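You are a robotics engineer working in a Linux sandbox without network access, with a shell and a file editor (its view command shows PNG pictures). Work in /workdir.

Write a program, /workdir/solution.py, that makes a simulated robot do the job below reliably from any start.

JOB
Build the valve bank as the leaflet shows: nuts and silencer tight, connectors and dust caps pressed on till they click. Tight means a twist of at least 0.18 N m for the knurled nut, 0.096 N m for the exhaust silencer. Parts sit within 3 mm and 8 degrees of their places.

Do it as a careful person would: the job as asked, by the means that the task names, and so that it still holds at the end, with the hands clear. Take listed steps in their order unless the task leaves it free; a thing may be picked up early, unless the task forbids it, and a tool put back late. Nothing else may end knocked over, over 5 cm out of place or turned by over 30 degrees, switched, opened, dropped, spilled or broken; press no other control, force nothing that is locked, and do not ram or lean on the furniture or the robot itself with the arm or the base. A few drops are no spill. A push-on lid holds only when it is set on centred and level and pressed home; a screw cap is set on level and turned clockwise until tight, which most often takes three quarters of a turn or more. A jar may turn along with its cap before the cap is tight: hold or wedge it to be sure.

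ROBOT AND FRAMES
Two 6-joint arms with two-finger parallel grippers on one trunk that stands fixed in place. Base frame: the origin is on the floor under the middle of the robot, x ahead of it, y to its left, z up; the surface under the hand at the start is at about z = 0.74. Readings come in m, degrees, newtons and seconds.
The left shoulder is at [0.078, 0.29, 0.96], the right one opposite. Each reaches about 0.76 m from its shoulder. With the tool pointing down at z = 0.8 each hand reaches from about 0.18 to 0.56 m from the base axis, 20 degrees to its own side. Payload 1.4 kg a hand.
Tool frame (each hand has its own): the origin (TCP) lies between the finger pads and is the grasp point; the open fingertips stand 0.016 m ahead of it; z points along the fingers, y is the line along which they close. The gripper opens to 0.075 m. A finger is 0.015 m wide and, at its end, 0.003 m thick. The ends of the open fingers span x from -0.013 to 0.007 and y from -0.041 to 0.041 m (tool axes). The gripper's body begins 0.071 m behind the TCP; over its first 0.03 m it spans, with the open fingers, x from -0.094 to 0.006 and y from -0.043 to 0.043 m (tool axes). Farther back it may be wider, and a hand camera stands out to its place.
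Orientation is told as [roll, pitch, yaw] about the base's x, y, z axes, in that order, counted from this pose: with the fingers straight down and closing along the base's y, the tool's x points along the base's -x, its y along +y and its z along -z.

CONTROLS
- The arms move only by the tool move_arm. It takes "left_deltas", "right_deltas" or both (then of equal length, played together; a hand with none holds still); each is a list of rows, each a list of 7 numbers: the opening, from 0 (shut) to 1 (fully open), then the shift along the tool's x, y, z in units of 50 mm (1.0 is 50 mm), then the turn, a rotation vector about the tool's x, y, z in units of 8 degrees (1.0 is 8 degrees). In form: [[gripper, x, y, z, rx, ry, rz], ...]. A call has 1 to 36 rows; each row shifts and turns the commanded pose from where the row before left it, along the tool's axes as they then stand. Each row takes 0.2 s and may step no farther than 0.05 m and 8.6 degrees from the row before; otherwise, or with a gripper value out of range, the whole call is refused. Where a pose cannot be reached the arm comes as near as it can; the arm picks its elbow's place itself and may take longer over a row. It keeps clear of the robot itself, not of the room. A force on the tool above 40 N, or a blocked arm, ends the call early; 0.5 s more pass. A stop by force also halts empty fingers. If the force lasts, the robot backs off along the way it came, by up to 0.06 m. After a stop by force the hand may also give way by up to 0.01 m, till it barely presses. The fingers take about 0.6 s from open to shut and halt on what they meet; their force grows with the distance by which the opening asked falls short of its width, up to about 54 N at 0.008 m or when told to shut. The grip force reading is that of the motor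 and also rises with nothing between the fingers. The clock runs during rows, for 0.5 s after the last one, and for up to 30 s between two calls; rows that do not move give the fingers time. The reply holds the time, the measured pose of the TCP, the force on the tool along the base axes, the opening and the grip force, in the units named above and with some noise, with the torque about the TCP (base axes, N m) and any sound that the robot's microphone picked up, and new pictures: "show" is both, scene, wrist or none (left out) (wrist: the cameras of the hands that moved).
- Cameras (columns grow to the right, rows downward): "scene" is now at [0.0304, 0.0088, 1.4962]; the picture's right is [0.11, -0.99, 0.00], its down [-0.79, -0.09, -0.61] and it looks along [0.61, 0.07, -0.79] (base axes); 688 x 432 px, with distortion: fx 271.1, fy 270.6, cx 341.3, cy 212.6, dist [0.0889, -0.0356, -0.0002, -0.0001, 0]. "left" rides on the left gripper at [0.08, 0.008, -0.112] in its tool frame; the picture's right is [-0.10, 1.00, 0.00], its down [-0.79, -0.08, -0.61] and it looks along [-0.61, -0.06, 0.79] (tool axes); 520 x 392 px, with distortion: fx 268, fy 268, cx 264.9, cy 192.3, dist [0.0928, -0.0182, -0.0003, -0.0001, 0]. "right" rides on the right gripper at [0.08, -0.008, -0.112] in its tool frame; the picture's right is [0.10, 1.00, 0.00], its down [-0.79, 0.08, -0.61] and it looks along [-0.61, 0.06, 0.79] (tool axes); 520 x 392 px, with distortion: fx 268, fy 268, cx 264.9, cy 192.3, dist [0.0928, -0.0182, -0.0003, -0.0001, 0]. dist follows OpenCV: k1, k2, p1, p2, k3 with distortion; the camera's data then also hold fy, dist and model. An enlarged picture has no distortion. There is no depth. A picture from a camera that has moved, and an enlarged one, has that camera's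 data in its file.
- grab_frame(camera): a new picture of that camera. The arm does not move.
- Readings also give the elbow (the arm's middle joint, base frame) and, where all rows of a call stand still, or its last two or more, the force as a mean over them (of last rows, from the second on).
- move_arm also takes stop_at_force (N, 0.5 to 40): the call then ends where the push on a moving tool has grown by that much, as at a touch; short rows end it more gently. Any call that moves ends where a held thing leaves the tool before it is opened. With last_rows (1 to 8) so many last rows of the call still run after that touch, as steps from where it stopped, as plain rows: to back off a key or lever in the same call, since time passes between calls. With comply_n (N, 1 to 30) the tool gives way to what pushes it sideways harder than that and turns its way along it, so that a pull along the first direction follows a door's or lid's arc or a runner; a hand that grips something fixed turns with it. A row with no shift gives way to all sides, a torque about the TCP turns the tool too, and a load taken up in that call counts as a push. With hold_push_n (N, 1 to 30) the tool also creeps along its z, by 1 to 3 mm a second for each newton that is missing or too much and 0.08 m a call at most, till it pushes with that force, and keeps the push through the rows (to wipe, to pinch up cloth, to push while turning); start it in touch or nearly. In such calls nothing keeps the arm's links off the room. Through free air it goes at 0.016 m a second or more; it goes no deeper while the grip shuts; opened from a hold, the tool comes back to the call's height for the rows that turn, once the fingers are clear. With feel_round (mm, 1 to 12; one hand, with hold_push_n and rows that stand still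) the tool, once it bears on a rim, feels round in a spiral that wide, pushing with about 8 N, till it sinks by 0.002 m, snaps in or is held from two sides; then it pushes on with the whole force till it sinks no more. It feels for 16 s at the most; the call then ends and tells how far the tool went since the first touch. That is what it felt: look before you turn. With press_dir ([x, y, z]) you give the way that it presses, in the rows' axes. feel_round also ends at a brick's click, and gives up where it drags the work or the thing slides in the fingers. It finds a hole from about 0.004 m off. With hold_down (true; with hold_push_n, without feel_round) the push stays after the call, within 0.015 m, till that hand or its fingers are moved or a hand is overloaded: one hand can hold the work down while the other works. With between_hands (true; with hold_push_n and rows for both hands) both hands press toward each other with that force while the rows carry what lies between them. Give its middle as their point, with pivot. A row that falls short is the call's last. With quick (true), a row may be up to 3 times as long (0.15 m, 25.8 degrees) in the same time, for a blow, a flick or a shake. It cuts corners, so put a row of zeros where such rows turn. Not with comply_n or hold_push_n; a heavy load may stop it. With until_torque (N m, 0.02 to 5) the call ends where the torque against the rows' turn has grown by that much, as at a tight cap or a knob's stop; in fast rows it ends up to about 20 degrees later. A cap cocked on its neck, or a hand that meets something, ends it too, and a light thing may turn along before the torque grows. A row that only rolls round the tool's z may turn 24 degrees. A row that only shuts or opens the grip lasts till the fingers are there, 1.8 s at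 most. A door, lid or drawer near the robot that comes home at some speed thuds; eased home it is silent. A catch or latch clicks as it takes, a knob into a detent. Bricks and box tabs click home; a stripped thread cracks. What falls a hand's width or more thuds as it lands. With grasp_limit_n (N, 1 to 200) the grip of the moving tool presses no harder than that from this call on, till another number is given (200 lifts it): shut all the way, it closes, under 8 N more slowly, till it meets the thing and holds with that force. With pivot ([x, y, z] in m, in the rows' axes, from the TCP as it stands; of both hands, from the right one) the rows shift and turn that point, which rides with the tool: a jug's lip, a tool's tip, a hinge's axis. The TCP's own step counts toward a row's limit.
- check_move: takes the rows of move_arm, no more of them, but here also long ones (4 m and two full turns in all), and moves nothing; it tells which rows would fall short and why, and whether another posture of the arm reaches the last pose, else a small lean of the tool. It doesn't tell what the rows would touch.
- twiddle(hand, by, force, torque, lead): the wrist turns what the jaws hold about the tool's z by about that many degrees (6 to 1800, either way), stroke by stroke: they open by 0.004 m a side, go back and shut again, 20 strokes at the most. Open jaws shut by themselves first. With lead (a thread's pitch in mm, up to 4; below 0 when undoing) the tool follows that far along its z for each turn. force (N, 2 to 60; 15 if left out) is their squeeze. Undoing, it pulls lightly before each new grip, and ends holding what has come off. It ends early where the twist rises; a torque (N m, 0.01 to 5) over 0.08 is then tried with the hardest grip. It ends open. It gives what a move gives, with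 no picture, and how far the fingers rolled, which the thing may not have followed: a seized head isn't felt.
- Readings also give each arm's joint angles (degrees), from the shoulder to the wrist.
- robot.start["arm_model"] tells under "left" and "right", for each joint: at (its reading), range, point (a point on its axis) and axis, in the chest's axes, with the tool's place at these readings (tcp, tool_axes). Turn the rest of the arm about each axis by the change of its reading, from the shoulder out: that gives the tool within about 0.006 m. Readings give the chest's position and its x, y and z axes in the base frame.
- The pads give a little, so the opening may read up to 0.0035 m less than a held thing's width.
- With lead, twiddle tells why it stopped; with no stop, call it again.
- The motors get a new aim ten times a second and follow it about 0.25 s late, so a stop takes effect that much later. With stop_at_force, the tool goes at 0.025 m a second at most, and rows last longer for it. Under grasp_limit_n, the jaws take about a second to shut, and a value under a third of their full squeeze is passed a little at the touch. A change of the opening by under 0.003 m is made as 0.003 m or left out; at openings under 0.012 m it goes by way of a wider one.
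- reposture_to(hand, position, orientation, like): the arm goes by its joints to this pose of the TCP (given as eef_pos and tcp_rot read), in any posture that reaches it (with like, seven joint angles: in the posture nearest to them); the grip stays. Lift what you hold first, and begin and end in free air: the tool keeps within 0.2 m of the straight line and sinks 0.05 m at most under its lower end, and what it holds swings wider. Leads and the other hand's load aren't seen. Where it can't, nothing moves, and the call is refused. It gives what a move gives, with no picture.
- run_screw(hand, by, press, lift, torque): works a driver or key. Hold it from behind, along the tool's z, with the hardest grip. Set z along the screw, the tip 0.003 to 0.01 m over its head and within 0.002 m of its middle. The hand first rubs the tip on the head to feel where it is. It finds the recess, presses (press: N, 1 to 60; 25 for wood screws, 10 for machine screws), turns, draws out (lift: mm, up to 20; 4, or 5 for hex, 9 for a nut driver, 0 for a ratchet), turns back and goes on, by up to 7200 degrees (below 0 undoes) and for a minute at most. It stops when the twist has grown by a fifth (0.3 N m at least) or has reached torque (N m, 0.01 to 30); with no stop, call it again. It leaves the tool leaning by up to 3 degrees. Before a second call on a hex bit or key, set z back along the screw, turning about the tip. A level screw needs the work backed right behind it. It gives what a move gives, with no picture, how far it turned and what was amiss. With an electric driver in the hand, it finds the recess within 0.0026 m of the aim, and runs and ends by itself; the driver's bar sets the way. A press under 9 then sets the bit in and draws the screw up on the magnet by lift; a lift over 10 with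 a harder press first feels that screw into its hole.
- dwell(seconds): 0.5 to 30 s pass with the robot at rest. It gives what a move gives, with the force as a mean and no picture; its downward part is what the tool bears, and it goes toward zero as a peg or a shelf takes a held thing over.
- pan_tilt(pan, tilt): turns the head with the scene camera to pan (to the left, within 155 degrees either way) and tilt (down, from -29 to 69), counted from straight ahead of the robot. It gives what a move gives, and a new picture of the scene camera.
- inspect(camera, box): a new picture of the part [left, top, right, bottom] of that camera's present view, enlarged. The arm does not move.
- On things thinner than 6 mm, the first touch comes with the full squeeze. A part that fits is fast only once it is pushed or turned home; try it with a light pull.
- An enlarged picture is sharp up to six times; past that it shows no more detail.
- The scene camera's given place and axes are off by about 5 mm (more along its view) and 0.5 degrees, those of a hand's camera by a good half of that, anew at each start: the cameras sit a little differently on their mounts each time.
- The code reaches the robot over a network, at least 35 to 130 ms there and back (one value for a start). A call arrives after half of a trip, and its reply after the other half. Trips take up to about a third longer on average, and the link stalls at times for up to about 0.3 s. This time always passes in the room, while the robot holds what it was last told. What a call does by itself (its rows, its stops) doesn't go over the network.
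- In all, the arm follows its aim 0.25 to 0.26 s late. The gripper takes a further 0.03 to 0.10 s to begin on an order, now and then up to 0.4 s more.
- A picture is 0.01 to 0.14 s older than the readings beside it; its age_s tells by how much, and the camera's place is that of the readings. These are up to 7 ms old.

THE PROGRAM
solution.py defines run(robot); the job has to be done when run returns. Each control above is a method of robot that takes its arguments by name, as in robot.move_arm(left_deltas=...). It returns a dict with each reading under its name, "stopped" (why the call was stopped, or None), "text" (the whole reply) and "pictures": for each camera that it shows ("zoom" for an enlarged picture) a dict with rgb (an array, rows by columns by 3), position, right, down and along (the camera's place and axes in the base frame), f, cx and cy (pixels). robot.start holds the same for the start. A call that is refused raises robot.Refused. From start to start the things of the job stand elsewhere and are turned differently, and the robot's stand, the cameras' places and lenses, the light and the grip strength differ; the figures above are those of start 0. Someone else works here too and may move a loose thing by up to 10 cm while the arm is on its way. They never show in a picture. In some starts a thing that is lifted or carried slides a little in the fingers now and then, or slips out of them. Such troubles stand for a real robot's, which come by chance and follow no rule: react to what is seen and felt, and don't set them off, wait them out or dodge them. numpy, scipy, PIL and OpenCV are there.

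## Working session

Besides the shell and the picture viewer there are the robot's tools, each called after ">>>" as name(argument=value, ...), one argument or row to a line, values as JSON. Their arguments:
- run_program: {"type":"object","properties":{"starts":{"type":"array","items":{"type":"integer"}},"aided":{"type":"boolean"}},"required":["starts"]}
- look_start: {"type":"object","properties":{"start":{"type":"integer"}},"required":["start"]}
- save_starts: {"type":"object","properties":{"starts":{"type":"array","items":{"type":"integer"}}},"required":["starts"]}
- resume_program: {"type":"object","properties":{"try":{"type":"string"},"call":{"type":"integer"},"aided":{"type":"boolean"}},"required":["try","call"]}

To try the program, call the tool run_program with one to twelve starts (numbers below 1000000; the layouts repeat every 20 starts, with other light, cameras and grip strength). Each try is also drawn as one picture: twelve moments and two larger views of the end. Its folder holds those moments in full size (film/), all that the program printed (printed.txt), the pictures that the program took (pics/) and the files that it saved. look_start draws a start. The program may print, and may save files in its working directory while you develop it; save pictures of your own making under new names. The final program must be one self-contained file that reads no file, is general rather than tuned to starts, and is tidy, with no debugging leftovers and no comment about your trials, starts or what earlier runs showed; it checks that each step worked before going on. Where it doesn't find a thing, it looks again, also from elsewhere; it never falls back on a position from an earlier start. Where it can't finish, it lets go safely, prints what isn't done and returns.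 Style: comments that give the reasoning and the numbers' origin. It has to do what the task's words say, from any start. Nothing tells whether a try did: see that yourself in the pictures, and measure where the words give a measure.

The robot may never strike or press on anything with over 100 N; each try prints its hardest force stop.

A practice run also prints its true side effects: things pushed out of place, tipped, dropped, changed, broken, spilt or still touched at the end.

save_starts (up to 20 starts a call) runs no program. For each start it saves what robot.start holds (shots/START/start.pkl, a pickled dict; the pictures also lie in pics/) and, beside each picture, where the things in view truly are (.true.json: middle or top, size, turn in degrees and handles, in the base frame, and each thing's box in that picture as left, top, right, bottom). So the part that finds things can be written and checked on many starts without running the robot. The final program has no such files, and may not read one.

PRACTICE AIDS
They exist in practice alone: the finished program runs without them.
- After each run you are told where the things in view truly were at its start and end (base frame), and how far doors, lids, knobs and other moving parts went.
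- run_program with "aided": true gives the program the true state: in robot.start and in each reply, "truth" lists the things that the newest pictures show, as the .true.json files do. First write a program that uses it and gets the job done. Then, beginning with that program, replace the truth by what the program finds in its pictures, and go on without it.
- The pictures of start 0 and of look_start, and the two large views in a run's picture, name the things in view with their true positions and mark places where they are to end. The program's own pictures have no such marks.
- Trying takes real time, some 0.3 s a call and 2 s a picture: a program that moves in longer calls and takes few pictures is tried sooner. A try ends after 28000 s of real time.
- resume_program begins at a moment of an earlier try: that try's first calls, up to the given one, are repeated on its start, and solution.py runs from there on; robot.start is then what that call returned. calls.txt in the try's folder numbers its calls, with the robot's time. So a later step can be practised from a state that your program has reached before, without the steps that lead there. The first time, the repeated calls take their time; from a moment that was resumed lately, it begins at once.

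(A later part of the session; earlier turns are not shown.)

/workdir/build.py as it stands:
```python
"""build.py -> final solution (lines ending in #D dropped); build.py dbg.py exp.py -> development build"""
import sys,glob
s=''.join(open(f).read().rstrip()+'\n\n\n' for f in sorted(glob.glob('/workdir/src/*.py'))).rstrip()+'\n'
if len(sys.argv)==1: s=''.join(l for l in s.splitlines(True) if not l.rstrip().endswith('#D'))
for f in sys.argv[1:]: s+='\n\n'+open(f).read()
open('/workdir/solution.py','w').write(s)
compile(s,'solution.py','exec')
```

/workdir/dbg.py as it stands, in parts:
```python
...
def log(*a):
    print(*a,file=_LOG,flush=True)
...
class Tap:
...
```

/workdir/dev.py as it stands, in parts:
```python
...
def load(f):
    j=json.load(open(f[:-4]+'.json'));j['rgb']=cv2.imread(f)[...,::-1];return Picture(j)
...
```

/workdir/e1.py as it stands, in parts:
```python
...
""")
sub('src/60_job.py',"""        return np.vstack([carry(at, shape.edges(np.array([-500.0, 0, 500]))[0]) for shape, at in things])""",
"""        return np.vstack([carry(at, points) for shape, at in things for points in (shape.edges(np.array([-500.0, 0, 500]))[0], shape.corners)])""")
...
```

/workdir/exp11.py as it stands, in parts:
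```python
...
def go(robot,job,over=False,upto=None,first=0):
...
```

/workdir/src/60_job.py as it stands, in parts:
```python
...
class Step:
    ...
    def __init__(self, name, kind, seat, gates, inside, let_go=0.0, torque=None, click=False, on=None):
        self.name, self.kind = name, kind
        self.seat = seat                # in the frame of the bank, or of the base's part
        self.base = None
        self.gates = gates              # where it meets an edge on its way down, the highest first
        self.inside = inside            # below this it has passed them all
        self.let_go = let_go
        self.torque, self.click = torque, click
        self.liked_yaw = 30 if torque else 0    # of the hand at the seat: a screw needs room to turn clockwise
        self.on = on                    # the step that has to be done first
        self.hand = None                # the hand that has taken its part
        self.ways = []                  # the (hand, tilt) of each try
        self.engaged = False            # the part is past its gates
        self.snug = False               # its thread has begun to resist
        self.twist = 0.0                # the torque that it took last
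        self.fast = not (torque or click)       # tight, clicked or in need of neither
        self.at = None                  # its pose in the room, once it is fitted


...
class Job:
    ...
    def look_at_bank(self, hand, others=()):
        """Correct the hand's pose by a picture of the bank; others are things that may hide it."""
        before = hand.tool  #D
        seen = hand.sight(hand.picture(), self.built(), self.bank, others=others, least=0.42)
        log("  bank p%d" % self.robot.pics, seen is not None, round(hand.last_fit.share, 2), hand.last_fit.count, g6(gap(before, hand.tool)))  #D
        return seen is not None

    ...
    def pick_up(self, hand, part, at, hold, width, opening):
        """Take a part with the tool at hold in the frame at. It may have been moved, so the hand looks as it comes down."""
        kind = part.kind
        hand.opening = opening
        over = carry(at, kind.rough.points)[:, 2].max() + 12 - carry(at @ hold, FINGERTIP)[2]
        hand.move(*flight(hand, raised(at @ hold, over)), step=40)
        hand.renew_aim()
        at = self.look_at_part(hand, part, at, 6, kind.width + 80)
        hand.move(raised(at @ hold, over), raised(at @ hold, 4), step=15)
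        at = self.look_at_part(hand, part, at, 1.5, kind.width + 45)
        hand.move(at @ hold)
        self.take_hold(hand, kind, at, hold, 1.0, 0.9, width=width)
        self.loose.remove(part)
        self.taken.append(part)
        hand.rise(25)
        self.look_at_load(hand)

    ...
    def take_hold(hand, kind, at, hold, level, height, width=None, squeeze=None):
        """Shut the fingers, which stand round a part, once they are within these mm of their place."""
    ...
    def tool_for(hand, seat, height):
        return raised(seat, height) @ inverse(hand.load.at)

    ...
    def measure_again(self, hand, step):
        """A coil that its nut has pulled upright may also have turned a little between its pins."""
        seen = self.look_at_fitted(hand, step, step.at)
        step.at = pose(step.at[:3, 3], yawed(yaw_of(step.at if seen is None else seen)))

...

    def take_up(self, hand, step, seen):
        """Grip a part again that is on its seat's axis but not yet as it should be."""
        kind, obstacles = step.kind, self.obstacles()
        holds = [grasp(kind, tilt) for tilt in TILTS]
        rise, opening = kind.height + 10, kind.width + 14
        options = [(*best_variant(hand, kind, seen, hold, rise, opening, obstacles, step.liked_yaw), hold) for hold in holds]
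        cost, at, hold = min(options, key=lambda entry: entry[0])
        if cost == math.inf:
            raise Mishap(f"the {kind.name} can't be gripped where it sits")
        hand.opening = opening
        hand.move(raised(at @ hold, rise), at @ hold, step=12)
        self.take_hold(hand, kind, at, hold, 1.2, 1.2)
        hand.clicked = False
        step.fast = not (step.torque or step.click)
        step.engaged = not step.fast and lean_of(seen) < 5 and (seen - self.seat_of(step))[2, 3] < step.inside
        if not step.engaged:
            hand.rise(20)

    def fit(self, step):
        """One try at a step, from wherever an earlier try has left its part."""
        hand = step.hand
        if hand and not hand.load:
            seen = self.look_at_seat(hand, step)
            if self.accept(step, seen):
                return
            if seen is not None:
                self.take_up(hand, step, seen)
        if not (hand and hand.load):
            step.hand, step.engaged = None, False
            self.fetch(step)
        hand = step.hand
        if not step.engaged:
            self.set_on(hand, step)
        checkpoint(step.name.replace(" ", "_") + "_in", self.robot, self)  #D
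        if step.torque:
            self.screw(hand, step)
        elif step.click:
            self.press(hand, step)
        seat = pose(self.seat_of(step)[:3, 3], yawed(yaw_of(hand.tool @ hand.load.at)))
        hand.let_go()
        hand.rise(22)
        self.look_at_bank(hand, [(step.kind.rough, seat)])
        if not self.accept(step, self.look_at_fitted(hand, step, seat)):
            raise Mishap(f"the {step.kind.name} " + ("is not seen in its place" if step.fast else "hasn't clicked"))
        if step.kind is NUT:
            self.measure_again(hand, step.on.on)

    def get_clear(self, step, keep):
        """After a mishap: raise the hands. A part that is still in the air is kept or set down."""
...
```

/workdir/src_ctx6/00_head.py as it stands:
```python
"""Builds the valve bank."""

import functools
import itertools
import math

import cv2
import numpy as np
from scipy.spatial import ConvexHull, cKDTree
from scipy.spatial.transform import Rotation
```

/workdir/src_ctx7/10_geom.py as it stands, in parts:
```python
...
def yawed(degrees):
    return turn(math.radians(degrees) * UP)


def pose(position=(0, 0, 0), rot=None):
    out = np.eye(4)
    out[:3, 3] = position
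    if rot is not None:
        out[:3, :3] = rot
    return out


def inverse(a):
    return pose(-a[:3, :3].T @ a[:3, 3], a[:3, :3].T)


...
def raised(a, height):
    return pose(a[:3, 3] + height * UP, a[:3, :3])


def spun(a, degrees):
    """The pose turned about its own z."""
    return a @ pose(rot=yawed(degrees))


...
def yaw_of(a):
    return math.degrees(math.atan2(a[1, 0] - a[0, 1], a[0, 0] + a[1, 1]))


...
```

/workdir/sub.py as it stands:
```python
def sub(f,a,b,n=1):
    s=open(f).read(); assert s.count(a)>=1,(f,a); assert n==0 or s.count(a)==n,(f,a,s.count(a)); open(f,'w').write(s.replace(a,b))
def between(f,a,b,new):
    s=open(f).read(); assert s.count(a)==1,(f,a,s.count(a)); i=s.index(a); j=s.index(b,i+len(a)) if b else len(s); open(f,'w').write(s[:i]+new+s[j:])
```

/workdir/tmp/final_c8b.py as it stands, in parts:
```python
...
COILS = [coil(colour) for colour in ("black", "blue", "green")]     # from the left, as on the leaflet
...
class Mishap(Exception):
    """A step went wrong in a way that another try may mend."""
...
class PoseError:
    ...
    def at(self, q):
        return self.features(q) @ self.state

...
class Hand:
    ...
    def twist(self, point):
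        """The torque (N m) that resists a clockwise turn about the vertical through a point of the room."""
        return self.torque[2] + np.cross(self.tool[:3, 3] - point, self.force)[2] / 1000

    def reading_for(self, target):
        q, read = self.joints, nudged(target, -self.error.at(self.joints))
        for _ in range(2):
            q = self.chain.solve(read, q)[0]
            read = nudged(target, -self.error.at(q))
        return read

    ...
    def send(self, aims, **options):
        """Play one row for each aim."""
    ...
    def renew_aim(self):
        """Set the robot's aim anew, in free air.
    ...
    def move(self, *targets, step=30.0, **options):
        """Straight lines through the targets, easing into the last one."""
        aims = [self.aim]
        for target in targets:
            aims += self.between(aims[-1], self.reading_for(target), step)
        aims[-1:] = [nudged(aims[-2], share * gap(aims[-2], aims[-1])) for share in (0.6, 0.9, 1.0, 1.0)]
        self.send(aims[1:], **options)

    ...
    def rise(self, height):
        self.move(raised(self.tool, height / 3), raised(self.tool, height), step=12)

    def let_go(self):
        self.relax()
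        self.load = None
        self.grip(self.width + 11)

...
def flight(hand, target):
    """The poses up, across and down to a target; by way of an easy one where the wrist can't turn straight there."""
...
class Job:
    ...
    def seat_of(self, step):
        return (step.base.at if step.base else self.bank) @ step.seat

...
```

```bash
cd /workdir && ls runs/033_start141; head -c 5000 runs/033_start141/log.txt; echo; sed -n 1,60p src/45_find.py; cat src/00_head.py
```

```text
aims.pkl
calls.pkl
calls.txt
ck_left_nut_in.pkl
ck_middle_nut_in.pkl
ck_right_nut_in.pkl
cks.txt
film
film.png
log.txt
pics
printed.txt
solution.py
start coil -93 spacer -160 ring -105 nut -47
[(inf, 15), (inf, 20), (inf, 25), (np.float64(5.547922336647405), 30), (5.3810789480620445, 35), (6.1310789480620445, 40), (6.8810789480620445, 45), (7.6310789480620445, 50)]
  renew [ 0.08  0.49 -4.4  -0.08  0.24 -0.2 ] [-1.02  1.99 -4.   -0.08  0.24 -0.  ]
  bank p2 True 0.63 1629 [-1.25  1.69 -0.3   0.04 -0.04  0.12]
  settle [ 0.31 -0.27 -0.39]
gripped coil -93 spacer -160 ring -105 nut -47 35.6
1 hand -2.7 twist -0.27 [4.3 6.2 1.4] 35.6 coil -93 spacer -160 ring -105 nut -47
2 hand -2.6 twist -0.24 [2.3 3.8 0.5] 35.6 coil -93 spacer -159 ring -104 nut -47
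3 hand -2.2 twist -0.32 [2.2 3.5 0.1] 35.6 coil -92 spacer -159 ring -104 nut -47
4 hand -1.9 twist -0.39 [2.4 4.3 0.3] 35.6 coil -92 spacer -159 ring -104 nut -46
5 hand -1.5 twist -0.52 [0.9 1.9 0.8] 35.6 coil -92 spacer -159 ring -103 nut -46
6 hand -0.9 twist -0.60 [1.1 3.9 0.1] 35.6 coil -91 spacer -158 ring -103 nut -46
7 hand -0.2 twist -0.66 [0.5 3.3 0. ] 35.6 coil -90 spacer -158 ring -102 nut -45
8 hand 0.6 twist -0.77 [-0.2  1.8  1.7] 35.6 coil -90 spacer -158 ring -102 nut -45
  bank p12 True 0.61 1754 [-0.11 -0.38  0.47  0.03 -0.09  0.03]
  fitted p13 left coil 0.7 430 [ 0.02 -0.24 -0.36] slide -0.3 lean 0.8 yaw -3.1
after coil -90 spacer -158 ring -102 nut -44
  bank p15 True 0.52 1277 [-0.05  0.18  0.16  0.   -0.01 -0.07]
  fitted p16 left nut 0.84 459 [ 0.12 -0.19  0.05] slide -0.1 lean 0.1 yaw 30.0
  settle [ 0.61 -0.55 -0.12]
  stroke 40 100 -20
  renew [ 0.29 -0.03 -1.15  0.07  0.03  0.16] [ 0.09 -0.03 -1.55 -0.03  0.06  0.16]
  bank p17 True 0.54 1134 [-0.16 -0.42  0.15 -0.23 -0.09 -0.17]
  fitted p18 left nut 0.82 428 [ 0.34 -0.1   0.04] slide 0.2 lean 0.3 yaw 29.9
  settle [-0.33 -0.83 -0.87]
          T coil -90 spacer -158 ring -102 nut -44
     65 [ 0.25  0.19 -0.17] raw 0.14 twist 0.06 [3.2 0.3 3.8] w 24.4 True
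          T coil -90 spacer -158 ring -102 nut -44
     60 [ 0.76  1.02 -1.05] raw 0.19 twist 0.11 [-0.4 -1.9  4.8] w 24.2 True
          T coil -90 spacer -158 ring -102 nut -45
     58 [ 1.24  1.27 -0.63] raw 0.28 twist 0.20 [2.5 1.7 3.2] w 24.4 True
          T coil -90 spacer -158 ring -102 nut -45
     55 [ 1.06  1.11 -0.23] raw 0.52 twist 0.44 [8.4 5.4 1.3] w 24.4 True
  bank p23 True 0.56 1176 [-0.   -0.74  0.44 -0.09  0.14 -0.22]
  fitted p24 left nut 0.83 431 [ 0.52 -0.3  -0.01] slide 0.7 lean 0.1 yaw 56.7
  fitted p25 left coil 0.77 698 [ 0.14 -0.08 -0.17] slide -0.0 lean 0.5 yaw -2.4
retightened coil -90 spacer -158 ring -102 nut -45
==== 14
choose 8.2 right [ 515. -384.] tilt 20 yaw -10
  renew [-2.19  0.05 -4.73  0.04  0.51 -0.21] [-2.19 -0.45 -3.83  0.05  0.61 -0.21]
  part p27 0.81 454 [-1.86 -1.31  0.01 -0.09  0.06 -0.  ]
  part p28 0.87 456 [-0.14 -0.54  0.1  -0.07  0.03 -0.  ]
  settle [ 1.6  -0.33  1.57]
  load p29 0.95 320 [ 0.79 -0.11 -1.34  0.06 -0.37 -0.  ] w 24.8
  bank p30 True 0.65 2522 [-0.53  0.21  0.2   0.02  0.    0.09]
  bank p31 True 0.64 2487 [ 0.01  0.04  0.01 -0.02  0.02  0.02]
  load p32 0.96 321 [ 0.07  0.01 -0.04 -0.16 -0.19 -0.  ] w 24.8
    z22.2 push 0.0 [-0.34  0.56 24.71] [0. 0.] [0.9 1.6 1.1]
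    z13.5 push 0.0 [-0.63 -0.07 15.26] [ 0.22 -0.36] [ 1.4  0.8 -0.7]
    z12.0 push 0.0 [-0.27  0.2  14.84] [ 0.63 -0.32] [0.8 0.  0.6]
    z10.5 push 0.0 [-0.17  0.29 13.23] [ 0.81 -0.45] [-0.5 -0.4  0.3]
    z9.0 push 0.0 [ 0.04  0.15 11.08] [ 0.92 -0.64] [-0.4  0.3 -0.1]
    z7.5 push 0.0 [ 0.41 -0.15  9.37] [ 0.9  -0.73] [0.5 0.4 0.9]
    z-0.9 push 0.0 [ 0.09 -0.21  7.51] [ 0.63 -0.64] [3.1 2.4 4.6]
  stroke 30 100 -40
     -20 [0.59 0.53 6.91] raw 0.06 twist 0.00 [-3.6 -3.8 -0.3] w 24.8 False
  renew [ 0.78 -0.15 -1.57  0.22  0.44  0.27] [ 0.68 -0.15 -1.57  0.22  0.44  0.27]
  bank p33 True 0.55 1691 [-0.49  0.84 -0.23  0.04 -0.19 -0.03]
  fitted p34 middle nut 0.84 436 [0.03 0.01 6.8 ] slide -0.1 lean 0.3 yaw -20.1
  settle [0.11 0.31 1.05]
     -40 [0.76 0.42 6.23] raw 0.10 twist 0.02 [-3.3 -3.7  0.1] w 24.6 False
  settle [ 0.57 -0.57 -1.34]
     -40 [0.29 0.69 4.66] raw 0.15 twist 0.05 [-9.3 -9.1 -0.7] w 25.2 False
  settle [-0.91  0.42  0.24]
     -40 [2.58 0.26 5.22] raw -0.03 twist -0.11 [6.1 5.  1.1] w 24.6 False
  settle [-0.74  0.05 -0.13]
     -40 [1.29 1.44 5.18] raw 0.07 twist 0.00 [-3.7 -3.9  0.3] w 24.8 False
  renew [-1.45  0.19 -1.6   0.23  0.4   0.13] [-0.85  0.59 -0.3   0.26  0.23  0.12]
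  bank p35 True 0.55 1719 [-0.21  0.61 -0.15  0.05 -0.18  0.06]
  fitted p36 middle nut 0.82 433 [0.07 0.02 4.93] slide -0.0 lean 0.4 yaw -40.2
  settle [-0.84  0.1  -0.08]
     -40 [1.35 1.04 3.22] raw 0.07 twist -0.00 [-3.9 -3.8 -0.3] w 25.2 False
  settle [ 0.32 -0.26 -1.28]
     -40 [0.4  0.67 2.75] raw 0.08 twist 0.00 [-2.6 -3.   0. ] w 24.4 False
  settle [ 0.86 -0.37 -1.6 ]
     -40 [0.17 0.1  2.45] raw 0.08 twist 0.01 [-4.1 -3.7 -0.3] w 24.8 False
  settle [-0.16 -0.23 -0.59]
     -40 [0.71 0.84 2.98] raw 0.16 twist 0.08 [-6.8 -8.1  0. ] w 25.0 False
  renew [ 0.12 -0.46 -1.44  0.12  0.41  0.31] [ 0.12 -0.46 -1.54  0.12  0.41 
# ---------------------------------------------------------------- the kinds of part

class Kind:
    """What the robot knows of a kind of part. Its frame has the origin in the middle of its underside."""

    def __init__(self, name, make, height, width, top, hold=(0, 0, 0), squeeze=0, rests=(), grips=(),
                 period=0, stand=0.0, pitch=0.0, black=()):
        self.name = name
        self.shape, self.rough = make(0.6 if height < 29 else 0.9), make(1.5)
        self.height, self.width = height, width
        self.top = top                          # rings of colour on its top: (inner, outer radius, colour)
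        self.hold = np.array(hold, float)       # where the fingertips grip it to fit it
        self.squeeze = squeeze                  # newtons
        self.rests = unit(np.array([-UP, *rests], float))       # its sides that can face down
        self.grips = grips                      # to turn it over: (point between the pads, closing axis, width)
        self.period = period                    # degrees after which it looks the same; 0 if round
        self.stand = stand                      # height of its origin over the board
        self.pitch = pitch                      # of its thread
        self.black = np.reshape(black, (-1, 3))    # places on it that are black and tell its front from its back
        self.middle = np.array([0, 0, height / 2])

    def overturned(self, at):
        return at @ pose(2 * self.middle, np.diag([1, -1, -1]))

    def resting(self, down, yaw, spot):
        """Its pose when it lies on a spot with this side down."""
        rot = yawed(yaw) @ turn(math.acos(-down[2]) * unit(np.cross(UP, down) + (1e-9, 0, 0)))
        points = self.rough.points @ rot.T
        return pose(spot - np.r_[points.mean(axis=0)[:2], points[:, 2].min()], rot)


FLANK = (0, 1, 0)
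FACES = [FLANK, (0, -1, 0), (1, 0, 0), (-1, 0, 0), UP]


def round_grips(height, width):
    return [((0, 0, height / 2), 0, width), ((0, 0, height / 2), 2, height)]


def washer(name, radius, height, bore, squeeze, colour, pitch=0.0):
    return Kind(name, lambda step: washer_shape(step, radius, height, bore), height, 2 * radius,
                [(0, bore - 1.5, "shade"), (bore + 2, radius - 2, colour)],
                (-1.5, 0, 2.2), squeeze, [FLANK], round_grips(height, 2 * radius), pitch=pitch)


def coil(colour):
    return Kind(colour + " coil", coil_shape, 42, 36, [(0, 3.5, "shade"), (6.5, 9, "grey"), (12, 16, colour)],
                (4, 0, 22), 30, FACES, [((17, 0, 17), 0, 70), ((6, 0, 21), 1, 36), ((9, 0, 21), 2, 42)], period=360)


SILENCER = Kind("silencer", silencer_shape, 28, 18.25, [(0, 4, "brown")], (-1.5, 0, 2.5), 20,
                [(0, 1, 0.15)], [((0, 0, 18), 0, 14), ((0, 0, 10), 2, 36)], period=60, stand=10, pitch=1.0)
CAP = Kind("dust cap", cap_shape, 14, 18, [(0, 7, "yellow")], (-1.5, 0, 3), 20, [FLANK, UP], round_grips(14, 18))
SPACER = washer("spacer", 14, 9, 5.3, 20, "steel")
COILS = [coil(colour) for colour in ("black", "blue", "green")]     # from the left, as on the leaflet
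RING = washer("seal ring", 12.5, 8, 5.3, 10, "red")
NUT = washer("nut", 13, 13, 4.3, 25, "brass", pitch=1.25)
CONNECTOR = Kind("connector", connector_shape, 30, 28, [(0, 2.5, "orange"), (6, 11, "grey")], (0, 0, 17), 45,
                 FACES, [((6, 0, 17), 0, 40), ((0, 0, 15), 1, 28), ((0, 0, 15), 2, 30)], period=360,
                 black=[(x, 6.5 * math.cos(a), 17 + 6.5 * math.sin(a))          # its gland
"""Builds the valve bank in the leaflet's order: silencer, dust caps, spacers, coils, seal rings, nuts, connectors.

The arms' readings are off by millimetres and degrees, while the parts have only tenths of a
millimetre of play. So everything is placed by sight, by fitting the edges of known shapes to the
pictures. The head camera finds the bank and the parts. A hand's camera then measures each part
before it is gripped, again in the fingers, and the hand itself against the bank.

Each step is checked by the part's height and lean on its seat, and by its click or its torque.
If it fails, it is taken up again from wherever the part has got to; one that has been dropped or
moved is searched for and stood up.
"""

import functools
import itertools
import math

import cv2
import numpy as np
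from scipy.spatial import ConvexHull, cKDTree
from scipy.spatial.transform import Rotation
```

```bash
cd /workdir && for d in runs/030_* runs/031_*; do echo "$d"; grep -h "fitted.* coil" $d/log.txt | awk '{printf "%s %s y%s | ", $3, $4, $NF}'; echo; done | cut -c1-420
```

```text
runs/030_start123
left coil y0.3 | middle coil y-0.2 | right coil y-0.3 | left coil y-1.1 | middle coil y-1.1 | right coil y-0.7 | left coil y-0.6 | middle coil y-0.8 | right coil y-1.0 | 
runs/030_start130
left coil y-0.1 | middle coil y-0.2 | right coil y-0.2 | left coil y-1.3 | middle coil y-1.3 | right coil y-1.3 | left coil y-0.7 | middle coil y-0.8 | right coil y-1.4 | 
runs/030_start131
left coil y-0.1 | middle coil y-0.1 | right coil y-0.1 | left coil y-0.8 | middle coil y-1.0 | right coil y-1.1 | left coil y-1.0 | middle coil y-0.7 | right coil y-1.1 | 
runs/030_start132
left coil y-1.1 | middle coil y-0.1 | right coil y0.0 | left coil y-3.2 | middle coil y-1.1 | right coil y-3.3 | left coil y-3.4 | middle coil y-1.1 | right coil y-3.3 | 
runs/030_start133
left coil y-0.5 | middle coil y-0.3 | right coil y0.1 | left coil y-2.2 | middle coil y-2.1 | right coil y-0.2 | left coil y-2.5 | middle coil y-1.8 | right coil y-0.7 | 
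runs/030_start134
left coil y-0.4 | middle coil y0.0 | right coil y-0.3 | left coil y-2.1 | middle coil y-0.5 | right coil y-1.0 | left coil y-1.9 | middle coil y-0.4 | right coil y-1.4 | 
runs/031_start135
left coil y-0.0 | middle coil y0.1 | right coil y0.1 | left coil y-1.1 | middle coil y-0.5 | right coil y-0.8 | left coil y-0.8 | middle coil y-0.4 | right coil y-0.9 | 
runs/031_start136
left coil y-0.1 | middle coil y-0.1 | right coil y-0.1 | left coil y-1.4 | middle coil y-1.3 | right coil y-0.9 | left coil y-1.3 | middle coil y-1.3 | right coil y-0.8 | 
runs/031_start137
left coil y0.3 | middle coil y0.6 | right coil y-0.1 | left coil y-1.6 | middle coil y-0.2 | right coil y-1.4 | left coil y-1.3 | middle coil y-0.2 | right coil y-1.6 | 
runs/031_start138
left coil y-0.2 | middle coil y0.0 | right coil y-0.2 | left coil y-2.0 | middle coil y-1.1 | right coil y-0.8 | left coil y-1.7 | middle coil y-0.7 | right coil y-1.0 | 
runs/031_start139
left coil y0.4 | middle coil y0.2 | right coil y0.3 | left coil y-0.7 | middle coil y-1.0 | right coil y-1.5 | left coil y-0.8 | middle coil y-0.7 | right coil y-1.9 | 
runs/031_start140
left coil y0.1 | middle coil y-0.2 | right coil y-0.5 | left coil y-1.4 | middle coil y-1.0 | right coil y-2.1 | left coil y-0.8 | middle coil y-0.6 | right coil y-2.6 | 
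runs/031_start141
left coil y-0.2 | middle coil y0.7 | right coil y-0.1 | left coil y-4.3 | middle coil y-0.6 | right coil y-1.0 | left coil y-4.2 | middle coil y-0.9 | right coil y-1.4 | 
runs/031_start142
left coil y0.4 | middle coil y-0.3 | right coil y-0.4 | left coil y-2.0 | middle coil y-0.9 | right coil y-1.4 | left coil y-1.7 | middle coil y-1.0 | right coil y-1.7 | 
runs/031_start143
left coil y0.1 | middle coil y-0.3 | right coil y-0.3 | left coil y-1.5 | middle coil y-1.8 | right coil y-0.9 | left coil y-1.7 | middle coil y-1.5 | right coil y-1.1 | 
runs/031_start144
left coil y0.0 | middle coil y0.4 | right coil y0.1 | left coil y-1.8 | middle coil y-0.7 | right coil y1.0 | left coil y-1.7 | middle coil y-0.5 | right coil y0.9 | 
runs/031_start145
left coil y-0.1 | middle coil y-0.2 | right coil y0.1 | left coil y-1.7 | middle coil y-1.7 | right coil y-0.7 | left coil y-1.7 | middle coil y-1.6 | right coil y-1.1 | 
runs/031_start146
left coil y-0.4 | middle coil y1.0 | right coil y-0.2 | left coil y-2.2 | middle coil y0.2 | right coil y-0.8 | left coil y-2.0 | middle coil y0.3 | right coil y-0.9 | 
```

```bash
cd /workdir; ls runs | grep -E "start126"; 
```

```text
027_start126
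```

```bash
cd /workdir && for d in runs/02[6-9]_* runs/03[0-2]_*; do echo "$d: $(grep -v -E '^(Tight|The valve|undone \[\])' $d/printed.txt | tr '\n' ';' | cut -c1-400)"; done
```

```text
runs/026_start120: 
runs/026_start121: right dust cap: the dust cap is not where it was;
runs/026_start122: silencer: the silencer doesn't get tight;silencer: the silencer doesn't get tight;silencer: the silencer doesn't get tight;silencer: the silencer doesn't get tight;silencer: the silencer doesn't get tight;silencer: the silencer doesn't get tight;silencer: the silencer doesn't get tight;silencer: the silencer doesn't get tight;undone ['silencer'];
runs/026_start124: 
runs/027_start122: middle dust cap: the dust cap is not where it was;
runs/027_start125: silencer: stopped in row 6 (right hand): the arm was blocked (hand on something outside); the commanded pose is now the measured one;
runs/027_start126: left spacer: stopped in row 4 (left hand): the held thing left the tool; the commanded pose is now the measured one;middle spacer: stopped in row 4 (left hand): the held thing left the tool; the commanded pose is now the measured one;right nut: stopped in row 9 (right hand): the held thing left the tool; the commanded pose is now the measured one;right nut: no nut is found;right nut: no nut is fou
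runs/027_start127: middle dust cap: the dust cap is not where it was;
runs/027_start128: left dust cap: the dust cap is not where it was;left coil: stopped in row 5 (left hand): the held thing left the tool; the commanded pose is now the measured one;
runs/027_start129: 
runs/028_start2: [ -0.7  41.  -29.5  -0.    0.    1.1];[ -0.3  40.  -29.2   1.1  -0.2   0.4];[ 1.9 -1.1  0.   0.   0.  -0. ];
runs/029_start2: back (380, 160, 1100) 260;
runs/030_start123: 
runs/030_start130: middle nut: stopped in row 6 (right hand): the held thing left the tool; the commanded pose is now the measured one;
runs/030_start131: 
runs/030_start132: left dust cap: the dust cap is not where it was;right spacer: stopped in row 5 (left hand): the held thing left the tool; the commanded pose is now the measured one;
runs/030_start133: 
runs/030_start134: 
runs/031_start135: right dust cap: the dust cap is not where it was;
runs/031_start136: 
runs/031_start137: middle nut: the fingers have missed the nut;
runs/031_start138: 
runs/031_start139: silencer: a pose was out of reach;
runs/031_start140: middle dust cap: the dust cap is not where it was;
runs/031_start141: 
runs/031_start142: 
runs/031_start143: right connector: the connector can't be set on as it lies in the fingers;
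runs/031_start144: 
runs/031_start145: middle spacer: the spacer is not where it was;
runs/031_start146: 
runs/032_start147: 
runs/032_start148: left connector: the connector is not where it was;
runs/032_start149: middle dust cap: the dust cap is not where it was;
runs/032_start150: right spacer: stopped in row 6 (left hand): the held thing left the tool; the commanded pose is now the measured one;
runs/032_start151: 
runs/032_start152: right dust cap: the dust cap is not where it was;middle nut: stopped in row 13 (right hand): the held thing left the tool; the commanded pose is now the measured one;right nut: the nut is not where it was;
runs/032_start153: middle dust cap: the dust cap is not where it was;
runs/032_start154: middle spacer: stopped in row 6 (left hand): the held thing left the tool; the commanded pose is now the measured one;left coil: the black coil lies askew in the fingers;middle coil: the blue coil is not where it was;
runs/032_start155: left spacer: stopped in row 5 (left hand): the held thing left the tool; the commanded pose is now the measured one;right spacer: the spacer can't be set on as it lies in the fingers;
runs/032_start156: 
runs/032_start157: middle dust cap: the dust cap is not where it was;
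runs/032_start158: middle nut: stopped in row 4 (right hand): the held thing left the tool; the commanded pose is now the measured one;right nut: stopped in row 5 (right hand): the held thing left the tool; the commanded pose is now the measured one;
```

```bash
cd /workdir && cp -r src src_ctx8 && cat sub.py && python3 - <<'E'
from sub import sub
f='src/60_job.py'
sub(f,'''        self.twist = 0.0                # the torque that it took last
''','''        self.twist = 0.0                # the torque that it took last
        self.turned_back = 0            # how often a nut has been undone a little for its coil's sake
''')
sub(f,'''    def take_up(self, hand, step, seen):
        """Grip a part again that is on its seat's axis but not yet as it should be."""
        kind, obstacles = step.kind, self.obstacles()
''','''    def grip_on_bank(self, hand, step, seen, squeeze=None):
        """Grip the step's part where it is seen on the bank."""
        kind, obstacles = step.kind, self.obstacles()
''')
sub(f,'''        hand.opening = opening
        hand.move(raised(at @ hold, rise), at @ hold, step=12)
        self.take_hold(hand, kind, at, hold, 1.2, 1.2)
        hand.clicked = False
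''','''        hand.opening = opening
        hand.move(*flight(hand, raised(at @ hold, rise)), step=30)
        hand.renew_aim()
        self.look_at_bank(hand, [] if step.at is not None else [(kind.rough, seen)])
        hand.move(at @ hold, step=12)
        self.take_hold(hand, kind, at, hold, 1.2, 1.2, squeeze=squeeze)

    def take_up(self, hand, step, seen):
        """Grip a part again that is on its seat's axis but not yet as it should be."""
        self.grip_on_bank(hand, step, seen)
        hand.clicked = False
''')
sub(f,'''    def fit(self, step):
''','''    def check_coil(self, hand, nut):
        """Turn a coil straight that its nut has dragged along; 2.5 degrees are 2 mm at its connector."""
        step = nut.on.on
        self.measure_again(hand, step)
        if yaw_of(inverse(self.bank) @ step.at) > -2.5 or nut.turned_back > 1:
            return
        nut.turned_back += 1
        self.grip_on_bank(hand, step, step.at, squeeze=45)
        nut.fast, nut.at = False, None          # it turns back with the coil, and is then tightened anew
        # The soft wrist follows its aim by less than half, and the pads give by a degree.
        for way in range(1, 15):
            aim = hand.reading_for(self.tool_for(hand, spun(step.at, way), 0))
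            hand.send(hand.between(hand.aim, aim, 10) + [aim])
            yaw = yaw_of(inverse(self.bank) @ hand.tool @ hand.load.at) - 1
            log("    back", way, "yaw %.1f twist %.2f" % (yaw, hand.twist(step.at[:3, 3])), hand.force, hand.width)  #D
            if yaw > 0 or hand.twist(step.at[:3, 3]) < -1:
                break
        step.at = pose(step.at[:3, 3], yawed(yaw_of(self.bank) + yaw))
        hand.let_go()
        hand.rise(45)
        raise Mishap("it had dragged its coil along, and both have been turned back")

    def fit(self, step):
''')
sub(f,'''            self.measure_again(hand, step.on.on)

    def get_clear''','''            self.check_coil(hand, step)

    def get_clear''')
E
grep -n "def spun" -A4 src/10_geom.py; grep -n "def yaw_of" -A4 src/10_geom.py; grep -n "def raised" -A4 src/10_geom.py; cat runs/031_start141/cks.txt | tr '\n' ';'; echo; cat runs/030_start132/cks.txt | tr '\n' ';'
```

```text
def sub(f,a,b,n=1):
    s=open(f).read(); assert s.count(a)>=1,(f,a); assert n==0 or s.count(a)==n,(f,a,s.count(a)); open(f,'w').write(s.replace(a,b))
def between(f,a,b,new):
    s=open(f).read(); assert s.count(a)==1,(f,a,s.count(a)); i=s.index(a); j=s.index(b,i+len(a)) if b else len(s); open(f,'w').write(s[:i]+new+s[j:])
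53:def spun(a, degrees):
54-    """The pose turned about its own z."""
55-    return a @ pose(rot=yawed(degrees))
56-
57-
68:def yaw_of(a):
69-    return math.degrees(math.atan2(a[1, 0] - a[0, 1], a[0, 0] + a[1, 1]))
70-
71-
72-def bearing(v):
49:def raised(a, height):
50-    return pose(a[:3, 3] + height * UP, a[:3, :3])
51-
52-
53-def spun(a, degrees):
silencer_in 45;silencer 322;left_dust_cap_in 343;left_dust_cap 355;middle_dust_cap_in 378;middle_dust_cap 388;right_dust_cap_in 415;right_dust_cap 426;left_spacer_in 471;left_spacer 475;middle_spacer_in 511;middle_spacer 515;right_spacer_in 551;right_spacer 555;left_coil_in 588;left_coil 592;middle_coil_in 626;middle_coil 630;right_coil_in 664;right_coil 669;left_seal_ring_in 698;left_seal_ring 702;middle_seal_ring_in 730;middle_seal_ring 734;right_seal_ring_in 765;right_seal_ring 769;left_nut_in 791;left_nut 1055;middle_nut_in 1078;middle_nut 1258;right_nut_in 1279;right_nut 1445;left_connector_in 1470;left_connector 1482;middle_connector_in 1507;middle_connector 1520;right_connector_in 1543;right_connector 1554;
silencer_in 47;silencer 296;mishap299 299;left_dust_cap_in 336;left_dust_cap 348;middle_dust_cap_in 370;middle_dust_cap 383;ex85 385;right_dust_cap_in 413;right_dust_cap 423;left_spacer_in 470;left_spacer 474;middle_spacer_in 507;middle_spacer 511;mishap519 519;ex125 533;right_spacer_in 567;right_spacer 571;left_coil_in 603;left_coil 607;middle_coil_in 644;middle_coil 648;right_coil_in 688;right_coil 693;left_seal_ring_in 739;left_seal_ring 744;middle_seal_ring_in 776;middle_seal_ring 780;right_seal_ring_in 811;right_seal_ring 815;left_nut_in 837;left_nut 1020;middle_nut_in 1053;middle_nut 1216;right_nut_in 1240;right_nut 1385;left_connector_in 1407;left_connector 1420;middle_connector_in 1448;middle_connector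 1460;right_connector_in 1485;right_connector 1497;
```

```bash
cd /workdir && cat > exp16.py <<'E'
def truth(hand,y):
    r=hand.robot.grab_frame(camera=hand.side)
    T=r['truth'];T=T['things'] if isinstance(T,dict) else T
    return ' '.join('%s %.0f'%(t['name'].split()[-1],t['yaw']) for t in T if abs(t['centre'][1]-y)<.025 and .47<t['centre'][0]<.54)
_cc=Job.check_coil
def cc(self,hand,nut):
    y=self.seat_of(nut)[1,3]/1000
    log('CHECK before',nut.name,'twist %.2f'%nut.twist,'bank %.1f'%yaw_of(self.bank),truth(hand,y))
    try: _cc(self,hand,nut)
    finally: log('CHECK after ',nut.name,'yaw %.1f'%yaw_of(inverse(self.bank)@nut.on.on.at),truth(hand,y))
Job.check_coil=cc
def run(robot):
    robot=Tap(robot);job=Job(robot)
    for s in job.steps:
        if s.kind in COILS: s.seat=spun(s.seat,-4.1)
    go(robot,job)
E
python3 build.py dbg.py exp11.py exp16.py
```

```text
(no output)
```

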